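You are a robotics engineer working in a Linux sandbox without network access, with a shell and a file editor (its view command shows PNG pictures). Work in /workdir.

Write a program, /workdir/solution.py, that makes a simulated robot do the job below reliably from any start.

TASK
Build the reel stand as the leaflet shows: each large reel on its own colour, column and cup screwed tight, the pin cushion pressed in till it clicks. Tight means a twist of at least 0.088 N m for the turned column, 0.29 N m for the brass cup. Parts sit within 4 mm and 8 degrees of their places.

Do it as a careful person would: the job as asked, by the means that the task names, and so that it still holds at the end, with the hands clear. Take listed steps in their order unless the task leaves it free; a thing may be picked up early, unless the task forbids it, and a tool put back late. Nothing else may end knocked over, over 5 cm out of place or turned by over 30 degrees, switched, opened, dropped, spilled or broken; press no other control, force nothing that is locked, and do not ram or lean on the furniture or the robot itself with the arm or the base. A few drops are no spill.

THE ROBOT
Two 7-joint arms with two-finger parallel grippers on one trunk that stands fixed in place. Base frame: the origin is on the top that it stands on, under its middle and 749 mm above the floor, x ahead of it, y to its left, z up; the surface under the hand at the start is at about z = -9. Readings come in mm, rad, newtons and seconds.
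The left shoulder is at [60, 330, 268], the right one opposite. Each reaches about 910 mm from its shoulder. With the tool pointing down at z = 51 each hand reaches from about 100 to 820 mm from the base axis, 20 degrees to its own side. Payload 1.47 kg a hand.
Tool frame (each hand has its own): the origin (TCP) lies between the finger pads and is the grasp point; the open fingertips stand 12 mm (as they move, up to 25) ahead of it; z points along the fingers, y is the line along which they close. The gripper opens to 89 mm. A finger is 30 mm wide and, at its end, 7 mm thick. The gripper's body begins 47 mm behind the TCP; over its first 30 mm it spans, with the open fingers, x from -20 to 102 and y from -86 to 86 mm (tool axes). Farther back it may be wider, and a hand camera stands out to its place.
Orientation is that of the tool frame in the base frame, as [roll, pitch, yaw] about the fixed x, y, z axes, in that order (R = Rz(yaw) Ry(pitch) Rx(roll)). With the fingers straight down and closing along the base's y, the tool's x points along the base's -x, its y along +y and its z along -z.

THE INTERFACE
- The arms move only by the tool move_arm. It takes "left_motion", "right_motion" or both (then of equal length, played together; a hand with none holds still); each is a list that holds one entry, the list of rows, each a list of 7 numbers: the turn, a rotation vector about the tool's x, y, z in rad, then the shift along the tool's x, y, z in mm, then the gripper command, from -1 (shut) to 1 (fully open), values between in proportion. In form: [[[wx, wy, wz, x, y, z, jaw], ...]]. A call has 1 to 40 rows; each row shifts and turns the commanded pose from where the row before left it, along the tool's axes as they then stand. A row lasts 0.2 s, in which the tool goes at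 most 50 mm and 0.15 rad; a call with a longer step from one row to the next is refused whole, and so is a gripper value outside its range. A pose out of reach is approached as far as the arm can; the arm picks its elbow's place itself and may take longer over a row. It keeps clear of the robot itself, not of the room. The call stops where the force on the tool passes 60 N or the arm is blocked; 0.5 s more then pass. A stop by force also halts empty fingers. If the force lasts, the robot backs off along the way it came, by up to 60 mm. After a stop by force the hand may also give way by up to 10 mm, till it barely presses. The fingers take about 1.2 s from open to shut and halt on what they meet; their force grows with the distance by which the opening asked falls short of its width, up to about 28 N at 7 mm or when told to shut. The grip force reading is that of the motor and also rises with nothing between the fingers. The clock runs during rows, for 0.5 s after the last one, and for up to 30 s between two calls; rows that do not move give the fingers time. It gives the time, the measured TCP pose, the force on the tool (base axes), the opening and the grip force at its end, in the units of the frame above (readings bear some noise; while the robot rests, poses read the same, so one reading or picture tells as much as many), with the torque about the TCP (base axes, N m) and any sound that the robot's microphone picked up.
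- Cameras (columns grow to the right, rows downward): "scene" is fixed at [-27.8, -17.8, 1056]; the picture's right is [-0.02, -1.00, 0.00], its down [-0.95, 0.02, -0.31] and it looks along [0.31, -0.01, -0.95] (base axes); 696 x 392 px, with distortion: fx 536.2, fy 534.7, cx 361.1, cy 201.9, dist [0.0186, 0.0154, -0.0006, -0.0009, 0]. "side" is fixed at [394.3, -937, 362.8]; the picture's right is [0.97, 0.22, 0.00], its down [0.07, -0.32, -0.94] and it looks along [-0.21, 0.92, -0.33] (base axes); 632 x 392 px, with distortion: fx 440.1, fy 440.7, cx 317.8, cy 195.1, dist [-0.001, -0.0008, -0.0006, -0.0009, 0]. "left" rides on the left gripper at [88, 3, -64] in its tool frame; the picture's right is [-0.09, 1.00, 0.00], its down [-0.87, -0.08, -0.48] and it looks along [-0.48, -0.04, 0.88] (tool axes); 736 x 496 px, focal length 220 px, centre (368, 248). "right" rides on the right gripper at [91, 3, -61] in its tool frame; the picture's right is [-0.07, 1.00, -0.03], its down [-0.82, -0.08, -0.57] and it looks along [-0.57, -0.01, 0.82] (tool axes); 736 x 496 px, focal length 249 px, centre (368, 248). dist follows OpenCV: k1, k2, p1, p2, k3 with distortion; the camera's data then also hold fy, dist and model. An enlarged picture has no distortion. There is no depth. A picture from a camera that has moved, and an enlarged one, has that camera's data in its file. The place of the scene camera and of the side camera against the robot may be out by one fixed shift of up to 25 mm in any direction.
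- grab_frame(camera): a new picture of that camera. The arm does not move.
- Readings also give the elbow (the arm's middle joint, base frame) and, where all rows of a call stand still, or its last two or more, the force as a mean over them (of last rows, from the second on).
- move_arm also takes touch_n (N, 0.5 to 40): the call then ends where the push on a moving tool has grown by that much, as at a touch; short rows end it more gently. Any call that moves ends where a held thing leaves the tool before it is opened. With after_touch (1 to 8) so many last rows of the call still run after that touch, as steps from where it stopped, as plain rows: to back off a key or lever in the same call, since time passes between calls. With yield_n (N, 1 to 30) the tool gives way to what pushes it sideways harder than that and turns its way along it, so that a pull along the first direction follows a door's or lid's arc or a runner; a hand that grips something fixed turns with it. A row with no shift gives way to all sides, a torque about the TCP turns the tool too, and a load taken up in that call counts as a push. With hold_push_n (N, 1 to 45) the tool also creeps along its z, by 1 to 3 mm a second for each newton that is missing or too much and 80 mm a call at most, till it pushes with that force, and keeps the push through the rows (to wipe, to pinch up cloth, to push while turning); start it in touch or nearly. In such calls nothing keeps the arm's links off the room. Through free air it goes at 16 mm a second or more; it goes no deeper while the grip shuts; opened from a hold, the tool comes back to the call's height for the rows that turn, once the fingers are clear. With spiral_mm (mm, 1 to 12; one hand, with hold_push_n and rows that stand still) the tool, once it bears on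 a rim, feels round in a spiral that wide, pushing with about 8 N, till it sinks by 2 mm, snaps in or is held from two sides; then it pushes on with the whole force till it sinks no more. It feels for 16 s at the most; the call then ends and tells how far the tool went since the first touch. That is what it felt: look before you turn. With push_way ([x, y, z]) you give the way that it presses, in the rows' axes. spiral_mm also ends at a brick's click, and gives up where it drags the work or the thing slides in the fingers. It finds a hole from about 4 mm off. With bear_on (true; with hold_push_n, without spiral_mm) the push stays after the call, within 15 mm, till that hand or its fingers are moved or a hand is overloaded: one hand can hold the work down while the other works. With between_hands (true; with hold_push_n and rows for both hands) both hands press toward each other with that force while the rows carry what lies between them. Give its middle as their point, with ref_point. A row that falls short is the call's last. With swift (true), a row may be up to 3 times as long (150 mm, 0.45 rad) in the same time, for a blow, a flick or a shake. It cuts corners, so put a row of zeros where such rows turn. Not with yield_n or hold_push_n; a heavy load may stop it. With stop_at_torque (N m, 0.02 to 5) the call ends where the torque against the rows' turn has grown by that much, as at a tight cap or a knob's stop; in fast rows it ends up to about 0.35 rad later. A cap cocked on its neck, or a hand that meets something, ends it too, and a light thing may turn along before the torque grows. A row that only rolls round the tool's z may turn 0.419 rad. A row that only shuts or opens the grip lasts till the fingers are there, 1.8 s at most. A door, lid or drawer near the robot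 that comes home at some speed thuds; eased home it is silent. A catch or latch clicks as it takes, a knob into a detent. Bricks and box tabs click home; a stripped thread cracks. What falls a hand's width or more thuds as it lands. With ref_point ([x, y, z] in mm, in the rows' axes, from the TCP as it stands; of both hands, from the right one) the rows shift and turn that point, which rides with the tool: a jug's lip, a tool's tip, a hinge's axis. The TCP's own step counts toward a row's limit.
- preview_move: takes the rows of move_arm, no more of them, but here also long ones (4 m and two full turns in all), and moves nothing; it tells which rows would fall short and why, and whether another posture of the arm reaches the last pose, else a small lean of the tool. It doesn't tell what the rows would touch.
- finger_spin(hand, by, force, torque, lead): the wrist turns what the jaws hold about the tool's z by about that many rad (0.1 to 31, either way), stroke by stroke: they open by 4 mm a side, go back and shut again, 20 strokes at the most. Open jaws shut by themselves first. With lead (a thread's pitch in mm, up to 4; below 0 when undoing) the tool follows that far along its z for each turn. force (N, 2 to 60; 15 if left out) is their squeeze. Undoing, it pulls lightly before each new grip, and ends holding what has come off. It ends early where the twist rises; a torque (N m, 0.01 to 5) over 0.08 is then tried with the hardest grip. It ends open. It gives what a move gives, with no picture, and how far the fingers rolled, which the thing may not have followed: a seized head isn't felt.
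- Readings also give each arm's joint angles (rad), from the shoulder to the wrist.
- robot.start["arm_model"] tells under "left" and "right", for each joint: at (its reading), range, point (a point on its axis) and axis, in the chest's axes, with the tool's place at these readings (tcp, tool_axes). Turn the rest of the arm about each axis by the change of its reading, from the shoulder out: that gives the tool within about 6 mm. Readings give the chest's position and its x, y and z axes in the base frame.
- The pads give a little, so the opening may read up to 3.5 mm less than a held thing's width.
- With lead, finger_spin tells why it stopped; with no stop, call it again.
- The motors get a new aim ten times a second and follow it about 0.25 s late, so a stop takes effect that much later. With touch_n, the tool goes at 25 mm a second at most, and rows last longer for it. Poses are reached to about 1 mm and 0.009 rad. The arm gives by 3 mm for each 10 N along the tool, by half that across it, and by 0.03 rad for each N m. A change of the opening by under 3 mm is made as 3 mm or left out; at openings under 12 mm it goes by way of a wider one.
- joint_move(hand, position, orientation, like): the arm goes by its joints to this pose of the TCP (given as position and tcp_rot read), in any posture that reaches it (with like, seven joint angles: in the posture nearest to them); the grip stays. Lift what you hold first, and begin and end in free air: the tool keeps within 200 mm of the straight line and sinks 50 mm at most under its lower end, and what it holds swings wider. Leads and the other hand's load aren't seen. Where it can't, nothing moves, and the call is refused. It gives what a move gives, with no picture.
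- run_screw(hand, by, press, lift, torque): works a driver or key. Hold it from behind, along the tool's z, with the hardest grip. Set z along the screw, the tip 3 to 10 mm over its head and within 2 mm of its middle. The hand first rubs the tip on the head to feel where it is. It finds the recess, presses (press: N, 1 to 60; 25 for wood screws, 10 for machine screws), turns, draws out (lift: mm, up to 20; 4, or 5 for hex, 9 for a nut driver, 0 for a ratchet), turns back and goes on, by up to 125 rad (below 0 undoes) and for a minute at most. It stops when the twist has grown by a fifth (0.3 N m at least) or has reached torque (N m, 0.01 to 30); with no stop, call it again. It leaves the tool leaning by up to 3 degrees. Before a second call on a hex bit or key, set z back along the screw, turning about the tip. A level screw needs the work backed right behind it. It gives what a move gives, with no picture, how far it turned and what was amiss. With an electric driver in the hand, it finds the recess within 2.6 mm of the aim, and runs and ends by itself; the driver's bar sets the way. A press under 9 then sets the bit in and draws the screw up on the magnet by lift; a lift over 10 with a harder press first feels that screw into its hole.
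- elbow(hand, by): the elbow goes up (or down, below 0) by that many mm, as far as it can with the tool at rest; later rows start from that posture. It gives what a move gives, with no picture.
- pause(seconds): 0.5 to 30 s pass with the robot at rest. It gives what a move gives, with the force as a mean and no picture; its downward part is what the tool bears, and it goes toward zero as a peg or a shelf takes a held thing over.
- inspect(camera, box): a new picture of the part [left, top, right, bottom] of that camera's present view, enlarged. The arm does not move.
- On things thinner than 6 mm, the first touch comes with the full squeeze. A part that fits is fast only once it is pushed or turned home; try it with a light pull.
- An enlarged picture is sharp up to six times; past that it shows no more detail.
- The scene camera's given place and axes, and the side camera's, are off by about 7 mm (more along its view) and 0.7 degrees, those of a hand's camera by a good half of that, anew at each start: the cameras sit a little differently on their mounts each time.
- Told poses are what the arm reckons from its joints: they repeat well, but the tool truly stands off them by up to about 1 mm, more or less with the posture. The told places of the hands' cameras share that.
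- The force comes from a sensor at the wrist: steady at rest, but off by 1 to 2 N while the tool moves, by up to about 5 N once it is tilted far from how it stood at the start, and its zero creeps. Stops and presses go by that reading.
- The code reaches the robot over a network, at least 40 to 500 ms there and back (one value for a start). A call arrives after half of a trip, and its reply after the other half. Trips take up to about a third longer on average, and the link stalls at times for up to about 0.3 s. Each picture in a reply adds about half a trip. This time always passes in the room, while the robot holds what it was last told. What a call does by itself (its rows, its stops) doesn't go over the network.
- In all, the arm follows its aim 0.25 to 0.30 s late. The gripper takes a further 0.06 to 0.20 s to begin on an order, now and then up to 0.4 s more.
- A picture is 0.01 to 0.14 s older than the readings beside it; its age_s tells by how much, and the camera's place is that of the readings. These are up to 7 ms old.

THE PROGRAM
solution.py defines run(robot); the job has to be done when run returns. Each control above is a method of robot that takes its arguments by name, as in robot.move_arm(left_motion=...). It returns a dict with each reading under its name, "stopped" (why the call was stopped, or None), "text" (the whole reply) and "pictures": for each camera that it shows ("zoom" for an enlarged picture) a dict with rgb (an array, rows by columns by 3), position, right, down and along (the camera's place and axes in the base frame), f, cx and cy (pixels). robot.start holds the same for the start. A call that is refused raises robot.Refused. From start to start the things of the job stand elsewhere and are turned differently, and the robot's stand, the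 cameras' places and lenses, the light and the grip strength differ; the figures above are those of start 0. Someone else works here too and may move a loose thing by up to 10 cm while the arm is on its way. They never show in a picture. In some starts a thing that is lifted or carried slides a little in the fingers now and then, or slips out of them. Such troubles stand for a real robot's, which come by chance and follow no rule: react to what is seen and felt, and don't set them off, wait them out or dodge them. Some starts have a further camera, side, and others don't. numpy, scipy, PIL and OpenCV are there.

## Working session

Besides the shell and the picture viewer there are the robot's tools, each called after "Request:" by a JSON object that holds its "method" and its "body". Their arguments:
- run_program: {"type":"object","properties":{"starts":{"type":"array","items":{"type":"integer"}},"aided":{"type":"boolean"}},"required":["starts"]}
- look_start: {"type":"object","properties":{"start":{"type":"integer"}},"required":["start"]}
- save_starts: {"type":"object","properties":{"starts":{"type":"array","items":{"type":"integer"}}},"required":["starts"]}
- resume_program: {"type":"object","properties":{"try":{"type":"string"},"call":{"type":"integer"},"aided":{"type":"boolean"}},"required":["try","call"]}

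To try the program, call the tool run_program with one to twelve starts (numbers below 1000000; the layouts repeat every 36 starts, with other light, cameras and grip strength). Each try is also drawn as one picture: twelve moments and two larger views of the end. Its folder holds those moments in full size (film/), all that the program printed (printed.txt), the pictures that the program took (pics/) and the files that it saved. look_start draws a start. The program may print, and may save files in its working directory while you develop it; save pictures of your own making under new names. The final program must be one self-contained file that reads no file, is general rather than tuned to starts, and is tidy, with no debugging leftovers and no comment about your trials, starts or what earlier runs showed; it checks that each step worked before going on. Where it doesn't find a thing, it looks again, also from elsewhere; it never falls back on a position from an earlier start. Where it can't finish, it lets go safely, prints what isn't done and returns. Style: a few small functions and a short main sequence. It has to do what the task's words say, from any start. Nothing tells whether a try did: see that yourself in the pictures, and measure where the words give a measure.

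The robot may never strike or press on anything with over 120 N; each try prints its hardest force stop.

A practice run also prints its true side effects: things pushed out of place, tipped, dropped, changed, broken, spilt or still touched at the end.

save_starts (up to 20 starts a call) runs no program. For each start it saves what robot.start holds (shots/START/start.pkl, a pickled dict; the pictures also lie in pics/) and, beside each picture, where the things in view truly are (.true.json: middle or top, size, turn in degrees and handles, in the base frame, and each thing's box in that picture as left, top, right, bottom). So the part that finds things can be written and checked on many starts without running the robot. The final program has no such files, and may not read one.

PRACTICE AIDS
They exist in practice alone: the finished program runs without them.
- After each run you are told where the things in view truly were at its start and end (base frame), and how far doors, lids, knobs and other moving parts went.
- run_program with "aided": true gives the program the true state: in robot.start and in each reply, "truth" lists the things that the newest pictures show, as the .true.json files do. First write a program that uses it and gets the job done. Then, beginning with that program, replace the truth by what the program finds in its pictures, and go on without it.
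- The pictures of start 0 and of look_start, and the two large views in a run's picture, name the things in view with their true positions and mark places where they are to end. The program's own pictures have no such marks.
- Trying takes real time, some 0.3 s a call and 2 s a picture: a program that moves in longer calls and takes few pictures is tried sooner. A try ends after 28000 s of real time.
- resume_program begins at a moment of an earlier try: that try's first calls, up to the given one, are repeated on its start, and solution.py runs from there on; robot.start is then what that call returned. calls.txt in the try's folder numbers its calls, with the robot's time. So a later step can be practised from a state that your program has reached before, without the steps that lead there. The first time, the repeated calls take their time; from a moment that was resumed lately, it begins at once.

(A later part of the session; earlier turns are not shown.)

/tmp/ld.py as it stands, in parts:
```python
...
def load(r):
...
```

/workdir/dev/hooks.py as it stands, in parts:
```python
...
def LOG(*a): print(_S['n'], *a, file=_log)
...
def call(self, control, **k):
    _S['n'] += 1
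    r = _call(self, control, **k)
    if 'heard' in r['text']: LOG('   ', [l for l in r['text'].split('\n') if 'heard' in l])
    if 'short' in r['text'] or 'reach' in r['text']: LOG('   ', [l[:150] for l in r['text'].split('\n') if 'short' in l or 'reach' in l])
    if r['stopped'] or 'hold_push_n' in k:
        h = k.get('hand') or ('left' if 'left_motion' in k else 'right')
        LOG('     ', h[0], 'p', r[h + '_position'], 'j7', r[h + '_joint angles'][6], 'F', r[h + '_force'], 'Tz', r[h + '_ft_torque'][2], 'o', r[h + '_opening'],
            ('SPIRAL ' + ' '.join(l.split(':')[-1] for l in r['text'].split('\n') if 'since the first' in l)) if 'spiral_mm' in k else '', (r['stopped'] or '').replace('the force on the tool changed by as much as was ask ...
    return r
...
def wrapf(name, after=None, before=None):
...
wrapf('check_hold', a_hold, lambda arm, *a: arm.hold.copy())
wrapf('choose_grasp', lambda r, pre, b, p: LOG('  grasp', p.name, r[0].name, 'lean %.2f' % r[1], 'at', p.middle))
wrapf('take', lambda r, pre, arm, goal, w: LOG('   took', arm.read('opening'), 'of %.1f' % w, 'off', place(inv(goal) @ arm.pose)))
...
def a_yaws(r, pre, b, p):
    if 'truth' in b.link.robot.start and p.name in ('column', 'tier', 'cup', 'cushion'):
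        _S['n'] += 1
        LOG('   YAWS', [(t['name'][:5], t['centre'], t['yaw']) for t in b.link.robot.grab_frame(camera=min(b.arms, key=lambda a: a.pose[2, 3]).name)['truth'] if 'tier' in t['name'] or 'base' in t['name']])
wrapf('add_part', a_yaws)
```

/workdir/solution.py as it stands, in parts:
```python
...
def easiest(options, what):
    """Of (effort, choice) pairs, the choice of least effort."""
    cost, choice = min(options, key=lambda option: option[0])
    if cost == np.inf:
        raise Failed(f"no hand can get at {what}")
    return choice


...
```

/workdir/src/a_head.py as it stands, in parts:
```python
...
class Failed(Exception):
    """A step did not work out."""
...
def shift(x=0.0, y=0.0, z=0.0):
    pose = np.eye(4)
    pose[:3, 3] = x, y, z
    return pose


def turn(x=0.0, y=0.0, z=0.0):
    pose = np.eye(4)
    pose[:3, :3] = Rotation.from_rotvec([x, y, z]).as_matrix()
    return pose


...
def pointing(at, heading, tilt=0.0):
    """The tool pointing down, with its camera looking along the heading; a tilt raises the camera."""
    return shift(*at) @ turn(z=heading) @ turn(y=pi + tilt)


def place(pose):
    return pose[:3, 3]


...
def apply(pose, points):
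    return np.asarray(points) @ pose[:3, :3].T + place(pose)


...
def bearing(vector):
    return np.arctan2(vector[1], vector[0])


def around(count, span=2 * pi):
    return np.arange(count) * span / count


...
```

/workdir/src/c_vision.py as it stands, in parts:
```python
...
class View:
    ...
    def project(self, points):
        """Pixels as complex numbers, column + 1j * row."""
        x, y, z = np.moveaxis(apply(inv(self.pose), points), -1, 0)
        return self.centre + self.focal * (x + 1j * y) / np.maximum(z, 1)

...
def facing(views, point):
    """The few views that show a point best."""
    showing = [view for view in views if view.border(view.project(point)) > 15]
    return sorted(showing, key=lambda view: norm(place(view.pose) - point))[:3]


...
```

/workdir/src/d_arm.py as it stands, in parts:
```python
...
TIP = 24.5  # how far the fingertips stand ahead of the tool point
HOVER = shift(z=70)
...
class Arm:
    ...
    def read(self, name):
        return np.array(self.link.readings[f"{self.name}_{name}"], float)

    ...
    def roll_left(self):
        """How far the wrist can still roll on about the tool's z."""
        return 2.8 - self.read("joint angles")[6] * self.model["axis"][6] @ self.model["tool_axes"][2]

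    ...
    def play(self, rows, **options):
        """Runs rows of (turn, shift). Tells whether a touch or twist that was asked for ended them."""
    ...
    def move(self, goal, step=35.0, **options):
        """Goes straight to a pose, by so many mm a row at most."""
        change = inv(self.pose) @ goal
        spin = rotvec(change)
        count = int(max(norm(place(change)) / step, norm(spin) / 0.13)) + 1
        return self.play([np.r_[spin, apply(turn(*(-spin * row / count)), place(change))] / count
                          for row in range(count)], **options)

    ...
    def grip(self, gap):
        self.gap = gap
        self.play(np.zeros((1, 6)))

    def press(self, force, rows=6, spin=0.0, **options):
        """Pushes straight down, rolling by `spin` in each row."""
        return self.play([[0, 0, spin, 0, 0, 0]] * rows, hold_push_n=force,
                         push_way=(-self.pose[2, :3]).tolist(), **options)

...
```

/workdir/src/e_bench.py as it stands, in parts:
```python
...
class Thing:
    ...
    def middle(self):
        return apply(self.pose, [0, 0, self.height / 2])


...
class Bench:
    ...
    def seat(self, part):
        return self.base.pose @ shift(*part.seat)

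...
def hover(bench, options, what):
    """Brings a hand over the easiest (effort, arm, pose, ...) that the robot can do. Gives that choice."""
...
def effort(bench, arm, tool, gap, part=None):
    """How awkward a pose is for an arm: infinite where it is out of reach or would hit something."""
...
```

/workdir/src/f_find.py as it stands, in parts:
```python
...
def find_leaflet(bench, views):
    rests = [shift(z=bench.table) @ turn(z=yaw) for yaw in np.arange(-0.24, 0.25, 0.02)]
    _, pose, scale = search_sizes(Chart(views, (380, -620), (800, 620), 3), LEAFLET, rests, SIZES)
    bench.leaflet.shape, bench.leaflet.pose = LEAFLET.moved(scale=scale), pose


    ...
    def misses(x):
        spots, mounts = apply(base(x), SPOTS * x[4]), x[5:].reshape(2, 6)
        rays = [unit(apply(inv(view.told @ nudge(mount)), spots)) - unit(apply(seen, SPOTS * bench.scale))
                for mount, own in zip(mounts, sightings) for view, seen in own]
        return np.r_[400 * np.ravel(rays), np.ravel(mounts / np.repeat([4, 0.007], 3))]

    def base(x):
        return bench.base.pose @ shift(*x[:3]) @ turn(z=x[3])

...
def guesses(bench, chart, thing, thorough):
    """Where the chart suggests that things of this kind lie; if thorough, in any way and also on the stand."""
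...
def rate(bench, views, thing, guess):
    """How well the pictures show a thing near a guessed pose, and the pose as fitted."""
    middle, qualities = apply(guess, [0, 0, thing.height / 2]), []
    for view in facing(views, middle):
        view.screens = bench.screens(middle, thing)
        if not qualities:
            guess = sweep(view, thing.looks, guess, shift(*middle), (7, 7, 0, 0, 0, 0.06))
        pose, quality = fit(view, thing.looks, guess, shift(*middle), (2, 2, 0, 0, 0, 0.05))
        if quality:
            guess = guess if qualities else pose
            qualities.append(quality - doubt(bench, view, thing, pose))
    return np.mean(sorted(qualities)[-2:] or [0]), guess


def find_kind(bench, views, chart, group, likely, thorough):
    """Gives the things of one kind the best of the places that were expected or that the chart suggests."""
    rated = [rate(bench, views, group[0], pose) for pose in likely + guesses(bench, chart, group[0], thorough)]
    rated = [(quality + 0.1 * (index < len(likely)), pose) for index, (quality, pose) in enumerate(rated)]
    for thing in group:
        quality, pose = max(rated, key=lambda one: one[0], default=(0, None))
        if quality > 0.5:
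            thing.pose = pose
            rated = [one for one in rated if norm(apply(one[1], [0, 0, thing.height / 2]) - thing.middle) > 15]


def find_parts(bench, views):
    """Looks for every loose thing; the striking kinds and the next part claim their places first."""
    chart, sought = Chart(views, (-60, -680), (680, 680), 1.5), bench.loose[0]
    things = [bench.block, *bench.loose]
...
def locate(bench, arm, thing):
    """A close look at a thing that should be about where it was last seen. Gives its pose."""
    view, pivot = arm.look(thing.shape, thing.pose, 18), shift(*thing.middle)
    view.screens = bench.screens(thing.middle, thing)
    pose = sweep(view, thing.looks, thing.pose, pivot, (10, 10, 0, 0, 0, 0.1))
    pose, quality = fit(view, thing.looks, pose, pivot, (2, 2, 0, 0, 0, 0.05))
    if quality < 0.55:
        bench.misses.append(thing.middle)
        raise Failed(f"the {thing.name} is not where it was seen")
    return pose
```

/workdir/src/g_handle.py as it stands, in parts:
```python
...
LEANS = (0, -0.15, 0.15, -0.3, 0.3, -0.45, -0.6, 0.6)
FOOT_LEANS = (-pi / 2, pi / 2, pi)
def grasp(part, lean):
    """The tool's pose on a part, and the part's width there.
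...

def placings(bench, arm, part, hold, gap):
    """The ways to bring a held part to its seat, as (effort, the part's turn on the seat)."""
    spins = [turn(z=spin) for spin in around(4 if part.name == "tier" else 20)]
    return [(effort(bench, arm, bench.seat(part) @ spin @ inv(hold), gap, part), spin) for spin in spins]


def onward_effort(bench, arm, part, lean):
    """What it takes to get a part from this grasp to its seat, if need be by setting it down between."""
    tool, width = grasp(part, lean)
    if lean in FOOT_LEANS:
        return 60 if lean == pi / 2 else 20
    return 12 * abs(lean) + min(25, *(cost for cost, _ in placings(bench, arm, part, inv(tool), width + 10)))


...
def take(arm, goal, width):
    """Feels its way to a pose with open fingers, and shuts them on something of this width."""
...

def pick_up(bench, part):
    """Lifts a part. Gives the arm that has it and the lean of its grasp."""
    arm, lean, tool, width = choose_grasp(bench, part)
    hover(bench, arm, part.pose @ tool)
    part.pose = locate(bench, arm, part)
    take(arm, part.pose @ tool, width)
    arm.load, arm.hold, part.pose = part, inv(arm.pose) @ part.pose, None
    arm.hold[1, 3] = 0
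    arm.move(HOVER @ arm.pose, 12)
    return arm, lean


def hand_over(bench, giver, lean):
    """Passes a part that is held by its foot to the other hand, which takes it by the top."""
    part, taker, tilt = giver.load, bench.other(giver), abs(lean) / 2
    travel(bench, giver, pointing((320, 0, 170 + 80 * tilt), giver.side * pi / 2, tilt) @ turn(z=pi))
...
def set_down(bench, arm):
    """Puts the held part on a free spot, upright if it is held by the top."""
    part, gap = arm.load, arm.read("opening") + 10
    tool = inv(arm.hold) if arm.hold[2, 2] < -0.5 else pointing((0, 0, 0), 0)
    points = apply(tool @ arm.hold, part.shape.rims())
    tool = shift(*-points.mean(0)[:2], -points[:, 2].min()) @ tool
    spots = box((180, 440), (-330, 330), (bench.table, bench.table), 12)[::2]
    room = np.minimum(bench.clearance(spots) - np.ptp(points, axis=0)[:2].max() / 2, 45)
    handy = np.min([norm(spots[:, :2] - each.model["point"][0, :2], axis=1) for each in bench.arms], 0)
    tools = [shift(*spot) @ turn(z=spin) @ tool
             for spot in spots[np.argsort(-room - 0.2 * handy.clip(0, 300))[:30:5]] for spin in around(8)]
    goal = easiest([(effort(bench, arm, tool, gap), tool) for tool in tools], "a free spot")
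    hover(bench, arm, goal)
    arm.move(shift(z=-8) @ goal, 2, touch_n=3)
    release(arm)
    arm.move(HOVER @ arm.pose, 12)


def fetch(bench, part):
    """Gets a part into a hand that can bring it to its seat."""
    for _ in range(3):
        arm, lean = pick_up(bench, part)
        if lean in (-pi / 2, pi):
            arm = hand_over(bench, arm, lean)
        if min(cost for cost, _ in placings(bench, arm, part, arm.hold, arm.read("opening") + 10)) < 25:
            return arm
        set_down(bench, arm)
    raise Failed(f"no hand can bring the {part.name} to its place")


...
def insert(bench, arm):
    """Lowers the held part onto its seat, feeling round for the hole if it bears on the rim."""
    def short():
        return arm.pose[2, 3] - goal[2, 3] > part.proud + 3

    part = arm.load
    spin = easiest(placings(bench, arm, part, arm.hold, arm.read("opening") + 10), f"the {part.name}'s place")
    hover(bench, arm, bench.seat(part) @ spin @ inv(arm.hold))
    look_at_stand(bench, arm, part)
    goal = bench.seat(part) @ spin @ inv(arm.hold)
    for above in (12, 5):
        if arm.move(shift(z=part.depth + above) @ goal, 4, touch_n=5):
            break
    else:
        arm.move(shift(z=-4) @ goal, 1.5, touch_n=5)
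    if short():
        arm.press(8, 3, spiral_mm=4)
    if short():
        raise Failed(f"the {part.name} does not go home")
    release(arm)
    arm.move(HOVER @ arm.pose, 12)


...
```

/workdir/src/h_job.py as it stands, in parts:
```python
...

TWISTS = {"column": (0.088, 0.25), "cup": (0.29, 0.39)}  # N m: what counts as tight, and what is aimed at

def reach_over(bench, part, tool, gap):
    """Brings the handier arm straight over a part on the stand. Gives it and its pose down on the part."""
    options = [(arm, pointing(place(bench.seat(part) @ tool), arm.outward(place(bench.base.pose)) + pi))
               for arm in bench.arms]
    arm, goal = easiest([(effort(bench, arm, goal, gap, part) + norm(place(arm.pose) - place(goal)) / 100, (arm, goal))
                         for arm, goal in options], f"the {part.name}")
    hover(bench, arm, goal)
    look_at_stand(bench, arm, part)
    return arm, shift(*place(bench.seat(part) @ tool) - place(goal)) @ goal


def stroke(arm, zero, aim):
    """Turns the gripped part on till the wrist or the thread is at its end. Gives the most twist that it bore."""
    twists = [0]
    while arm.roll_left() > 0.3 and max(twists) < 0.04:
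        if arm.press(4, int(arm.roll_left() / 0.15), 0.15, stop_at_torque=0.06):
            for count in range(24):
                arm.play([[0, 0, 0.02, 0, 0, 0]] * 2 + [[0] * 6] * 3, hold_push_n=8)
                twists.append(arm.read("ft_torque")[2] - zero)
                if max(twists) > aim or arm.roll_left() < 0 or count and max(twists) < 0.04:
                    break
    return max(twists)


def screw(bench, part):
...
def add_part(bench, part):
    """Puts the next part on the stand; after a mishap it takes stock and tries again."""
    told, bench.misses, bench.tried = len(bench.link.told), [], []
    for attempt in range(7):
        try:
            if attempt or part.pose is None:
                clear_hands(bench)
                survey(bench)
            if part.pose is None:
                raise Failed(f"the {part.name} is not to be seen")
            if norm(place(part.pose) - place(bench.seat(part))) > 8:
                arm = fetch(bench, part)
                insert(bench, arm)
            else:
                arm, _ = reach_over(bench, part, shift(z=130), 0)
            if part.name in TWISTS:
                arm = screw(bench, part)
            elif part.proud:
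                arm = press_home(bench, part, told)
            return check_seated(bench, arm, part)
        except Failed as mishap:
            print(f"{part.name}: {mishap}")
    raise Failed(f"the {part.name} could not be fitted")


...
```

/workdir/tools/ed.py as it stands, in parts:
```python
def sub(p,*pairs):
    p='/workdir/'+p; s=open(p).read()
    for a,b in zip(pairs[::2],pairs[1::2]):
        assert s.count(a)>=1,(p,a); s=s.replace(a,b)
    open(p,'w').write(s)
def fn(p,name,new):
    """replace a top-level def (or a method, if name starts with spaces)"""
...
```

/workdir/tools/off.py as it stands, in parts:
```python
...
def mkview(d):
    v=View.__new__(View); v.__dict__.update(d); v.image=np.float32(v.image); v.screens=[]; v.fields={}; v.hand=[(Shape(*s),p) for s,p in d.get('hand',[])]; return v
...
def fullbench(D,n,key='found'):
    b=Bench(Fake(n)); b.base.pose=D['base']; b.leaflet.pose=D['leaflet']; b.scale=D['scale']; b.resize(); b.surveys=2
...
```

```bash
cd /workdir && python3 - <<'E'
exec(open('/workdir/tools/ed.py').read())
fn('src/f_find.py','doubt','''
def doubt(bench, views, thing, pose):
    """What speaks against an unexpected sighting: an odd way or place to lie, or that it runs on like a seam."""
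    axis = apply(pose, np.outer(np.linspace(-0.5, 1.5, 21), [0, 0, thing.height]))
    odd = [abs(pose[2, 2] - np.cos(thing.tilts[0])) > 0.1, axis[10, 2] > bench.table + thing.height / 2 + 10]
    contrast = 1
    if thing.name == "pin":
        for view in facing(views, axis[10])[:1]:
            colours = view.colours(view.project(axis[None]))[0]
            contrast = min(1, *(norm(colours[6:15].mean(0) - ends.mean(0)) for ends in (colours[1:5], colours[16:20])))
    return 0.1 + 0.08 * sum(odd) + 0.3 * (1 - contrast)
''')
sub('src/f_find.py','quality - doubt(bench, view, thing, pose)','quality','middle, qualities = apply(guess, [0, 0, thing.height / 2]), []','middle, qualities = thing.middle_at(guess), []')
fn('src/f_find.py','find_kind','''
def find_kind(bench, views, chart, group, likely, thorough):
    """Gives the things of one kind the best of the places that were expected or that the chart suggests."""
    kind, rated = group[0], []
    for index, guess in enumerate(likely + guesses(bench, chart, kind, thorough)):
        quality, pose = rate(bench, views, kind, guess)
        quality -= 0.2 * sum(norm(kind.middle_at(pose) - miss) < 12 for miss in bench.misses)
        rated.append((quality - (index >= len(likely)) * doubt(bench, views, kind, pose), pose))
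    for thing in group:
        quality, pose = max(rated, key=lambda one: one[0], default=(0, None))
        if quality > 0.4:
            thing.pose = pose
            rated = [one for one in rated if norm(kind.middle_at(one[1]) - thing.middle) > 15]
''')
sub('src/e_bench.py','''        return apply(self.pose, [0, 0, self.height / 2])
''','''        return self.middle_at(self.pose)

    def middle_at(self, pose):
        return apply(pose, [0, 0, self.height / 2])
''')
fn('src/g_handle.py','placings','''
def placings(bench, arm, part, hold, gap):
    """The ways to bring a held part to its seat, as (effort, arm, the tool's pose, its pose on the seat)."""
    tools = [turn(z=spin) @ inv(hold) for spin in around(4 if part.name == "tier" else 20)]
    return [(effort(bench, arm, bench.seat(part) @ tool, gap, part), arm, bench.seat(part) @ tool, tool)
            for tool in tools]
''')
fn('src/g_handle.py','choose_grasp','''
def side_grasps(bench, arm, part):
    """The ways to take a part by its sides, as (effort, arm, the tool's pose, width, lean)."""
    level = 0 if part.pose[2, 2] > 0.99 else bearing(part.pose[2])  # a spin with both fingers at one height
    for lean in LEANS + FOOT_LEANS:
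        tool, width = grasp(part, lean)
        tools = [part.pose @ turn(z=level + spin) @ tool for spin in around(24)]
        costs = [effort(bench, arm, tool, width + 14, part) + 40 * abs(tool[2, 1]) for tool in tools]
        if min(costs) < np.inf:
            onward = onward_effort(bench, arm, part, lean)
            yield from ((cost + onward, arm, tool, width, lean) for cost, tool in zip(costs, tools))


def end_grasps(bench, arm, part):
    """The ways to take a lying part by its ends, which serve to get it away from what it has rolled against."""
    if abs(part.pose[2, 2]) < 0.2 and part.height < 70:
        for spin, tilt, aside in product((-pi / 2, pi / 2), (0, -0.3, 0.3, -0.6, 0.6), (0, -8, 8, -15, 15)):
            tool = pointing(part.middle, bearing(part.pose[:, 2]) + spin, tilt) @ shift(aside, 0, 2.3 - TIP)
            yield 70 + abs(aside) / 2 + effort(bench, arm, tool, part.height + 14, part), arm, tool, part.height, None
''')
fn('src/g_handle.py','pick_up','''
def pick_up(bench, part):
    """Lifts a part. Gives the arm that has it and the lean of its grasp."""
    options = [option for arm in bench.arms for kind in (side_grasps, end_grasps) for option in kind(bench, arm, part)]
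    arm, tool, width, lean = hover(bench, options, f"the {part.name}")
    tool = inv(part.pose) @ tool
    bench.misses.append(part.middle)
    part.pose = locate(bench, arm, part)
    take(arm, part.pose @ tool, width)
    bench.misses.pop()
    hold = inv(arm.pose) @ part.pose
    arm.load, arm.hold, part.pose = part, shift(y=-part.middle_at(hold)[1]) @ hold, None
    arm.move(HOVER @ arm.pose, 12)
    return arm, lean
''')
sub('src/f_find.py','        bench.misses.append(thing.middle)\n','')
sub('src/g_handle.py','min(25, *(cost for cost, _ in placings','min(25, *(cost for cost, *_ in placings','min(cost for cost, _ in placings','min(cost for cost, *_ in placings',
'''    goal = easiest([(effort(bench, arm, tool, gap), tool) for tool in tools], "a free spot")
    hover(bench, arm, goal)
''','''    _, goal = hover(bench, [(effort(bench, arm, tool, gap), arm, tool) for tool in tools], "a free spot")
''','''    spin = easiest(placings(bench, arm, part, arm.hold, arm.read("opening") + 10), f"the {part.name}'s place")
    hover(bench, arm, bench.seat(part) @ spin @ inv(arm.hold))
''','''    *_, tool = hover(bench, placings(bench, arm, part, arm.hold, arm.read("opening") + 10), f"the {part.name}'s place")
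''','goal = bench.seat(part) @ spin @ inv(arm.hold)','goal = bench.seat(part) @ tool','''    if short():
        arm.press(8, 3, spiral_mm=4)
''','''    if short():
        arm.press(8, 12)
    if short():
        arm.press(8, 3, spiral_mm=4)
''')
sub('src/h_job.py','''    arm, goal = easiest([(effort(bench, arm, goal, gap, part) + norm(place(arm.pose) - place(goal)) / 100, (arm, goal))
                         for arm, goal in options], f"the {part.name}")
    hover(bench, arm, goal)
''','''    arm, goal = hover(bench, [(effort(bench, arm, goal, gap, part) + norm(place(arm.pose - goal)) / 100, arm, goal)
                              for arm, goal in options], f"the {part.name}")
''','{"column": (0.088, 0.25), "cup": (0.29, 0.39)}','{"column": (0.088, 0.2), "cup": (0.29, 0.44)}')
fn('src/h_job.py','stroke','''
def stroke(arm, zero, aim):
    """Turns the gripped part on till the wrist or the thread is at its end. Gives the most twist that it bore.

    The push keeps the base from turning along.
    """
    twists = [0]
    while arm.roll_left() > 0.2 and max(twists) < aim and not max(twists[-6:]) < max(twists) > aim / 2:
        force, spin = (8, 0.02) if twists[-1] > 0.04 else (4, 0.15)
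        arm.press(force, 2, spin)
        twists.append(arm.read("ft_torque")[2] - zero)
    return max(twists)
''')
fn('src/h_job.py','screw','''
def screw(bench, part, tight, aim):
    tool, width = grasp(part, 0)
    arm, goal = reach_over(bench, part, shift(z=part.proud) @ tool, width + 14)
    arm.grip(width + 14)
    for _ in range(8):
        back = arm.roll_left() - 5.5
        arm.play([[0, 0, back / 16, 0, 0, 0]] * 16 + [[0] * 6] * 5)
        zero = arm.read("ft_torque")[2]
        take(arm, pointing(place(goal), bearing(-arm.pose[:, 0])), width)
        twist = stroke(arm, zero, aim)
        goal = arm.pose
        arm.grip(width + 14)
        if twist > tight + 0.04:
            arm.move(HOVER @ arm.pose, 12)
            return arm
    raise Failed(f"the {part.name} does not get tight")


def nip_up(bench):
    """Work on the tier can ease the column's thread; a twist on the cup's rim draws it tight again."""
    cup = next(thing for thing in bench.built if thing.name == "cup")
    screw(bench, replace(cup, waist=0.7 * cup.height, proud=0), *TWISTS["column"])
''')
sub('src/h_job.py','arm = screw(bench, part)','arm = screw(bench, part, *TWISTS[part.name])','''                arm = fetch(bench, part)
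''','''                if part.host == "cup":
                    nip_up(bench)
                arm = fetch(bench, part)
''')
sub('dev/hooks.py',"""wrapf('choose_grasp', lambda r, pre, b, p: LOG('  grasp', p.name, r[0].name, 'lean %.2f' % r[1], 'at', p.middle))""",
"""def a_hover(r, pre, b, options, what):
    o = sorted(options, key=lambda o: o[0]); k = [x[2] is r[1] for x in o].index(True)
    LOG('  hover', what, r[0].name, place(r[1]), 'tilt %.2f' % np.arccos(-r[1][2, 2].clip(-1, 1)), 'rank', k, 'cost %.1f' % o[k][0], 'of', sum(x[0] < np.inf for x in o), r[3:])
wrapf('hover', a_hover)""","'o', r[h + '_opening'],","'o', r[h + '_opening'], 'g', r[h + '_finger_force'],","if 'tier' in t['name'] or 'base' in t['name']","if 'tier' in t['name'] or 'base' in t['name'] or 'column' in t['name']","'short' in r['text'] or 'reach' in r['text']","'short' in r['text']")
E
cat > dev/drops.py <<'E'

# ---- practice only: let go of some parts on the way, to exercise the recovery
_swing = Arm.swing; _dropped = set()
def swing(self, joints):
    b = _S['bench']
    if self.load and self.load.name not in _dropped:
        rng = _S.setdefault('rng', np.random.default_rng(int(abs(b.base.pose[0, 3]) * 1000)))
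        if rng.random() < {'column': .12, 'tier': .2, 'cup': .35, 'cushion': .35}.get(self.load.name, .2):
            _dropped.add(self.load.name); now = self.read('joint angles')
            _swing(self, now + rng.uniform(.1, .9) * (joints - now)); LOG('DROP', self.load.name, place(self.pose))
            self.grip(self.read('opening') + 12); self.grip(0); raise Failed('dropped for practice')
    _swing(self, joints)
Arm.swing = swing
E
cat > /tmp/t5.py <<'E'
exec(open('/workdir/tools/off.py').read())
D=pickle.load(open('runs/020_start144/sv3.pkl','rb')); b=fullbench(D,144); V=[mkview(d) for d in D['views']]; t0=time.time(); find_leaflet(b,V); print(time.time()-t0); p=b.loose[0]
o=sorted([o for a in b.arms for k in (side_grasps,end_grasps) for o in k(b,a,p)],key=lambda o:o[0]); print(time.time()-t0)
for x in o[:5]: print(x[0],x[1].name,place(x[2]),x[2][:3,2],x[3:])
E
python3 /tmp/t5.py; tools/tf runs/020_start150/sv4.pkl data/sv112.pkl; tools/mk dev/hooks.py dev/drops.py
```

```text
6.140512228012085
6.604005813598633
80.23871246596195 left [499.89 127.88  21.33] [ 0.28  0.1  -0.96] (np.float64(31.928746501052334), None)
80.32625912780972 left [499.89 127.88  21.33] [ 0.28  0.1  -0.96] (np.float64(31.928746501052334), None)
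80.65631146632698 right [499.89 127.88  21.33] [ 0.28  0.1  -0.96] (np.float64(31.928746501052334), None)
81.53170134052854 left [505.46 129.79  26.75] [ 0.  0. -1.] (np.float64(31.928746501052334), None)
81.53377892403977 right [499.89 127.88  21.33] [ 0.28  0.1  -0.96] (np.float64(31.928746501052334), None)
ata/sv112 41s tier 94 > 26 | block 96 > 75 | colum 89(444,375,51) > 88L | cup 95 > 74 | cushi 97 > 70 | large 91 82 80 74 65 > 37 | small 82 81 78 68 > 39 | pin 93 93 90 89 > 84L
rt150/sv4 18s block 76 > 58 | pin 92(393,414,20) 83(411,222,-3)L > 69(394,13,14)L | cushi 97 > 48 | small 92 89 84 77 > 41
1369 /workdir/solution.py
```

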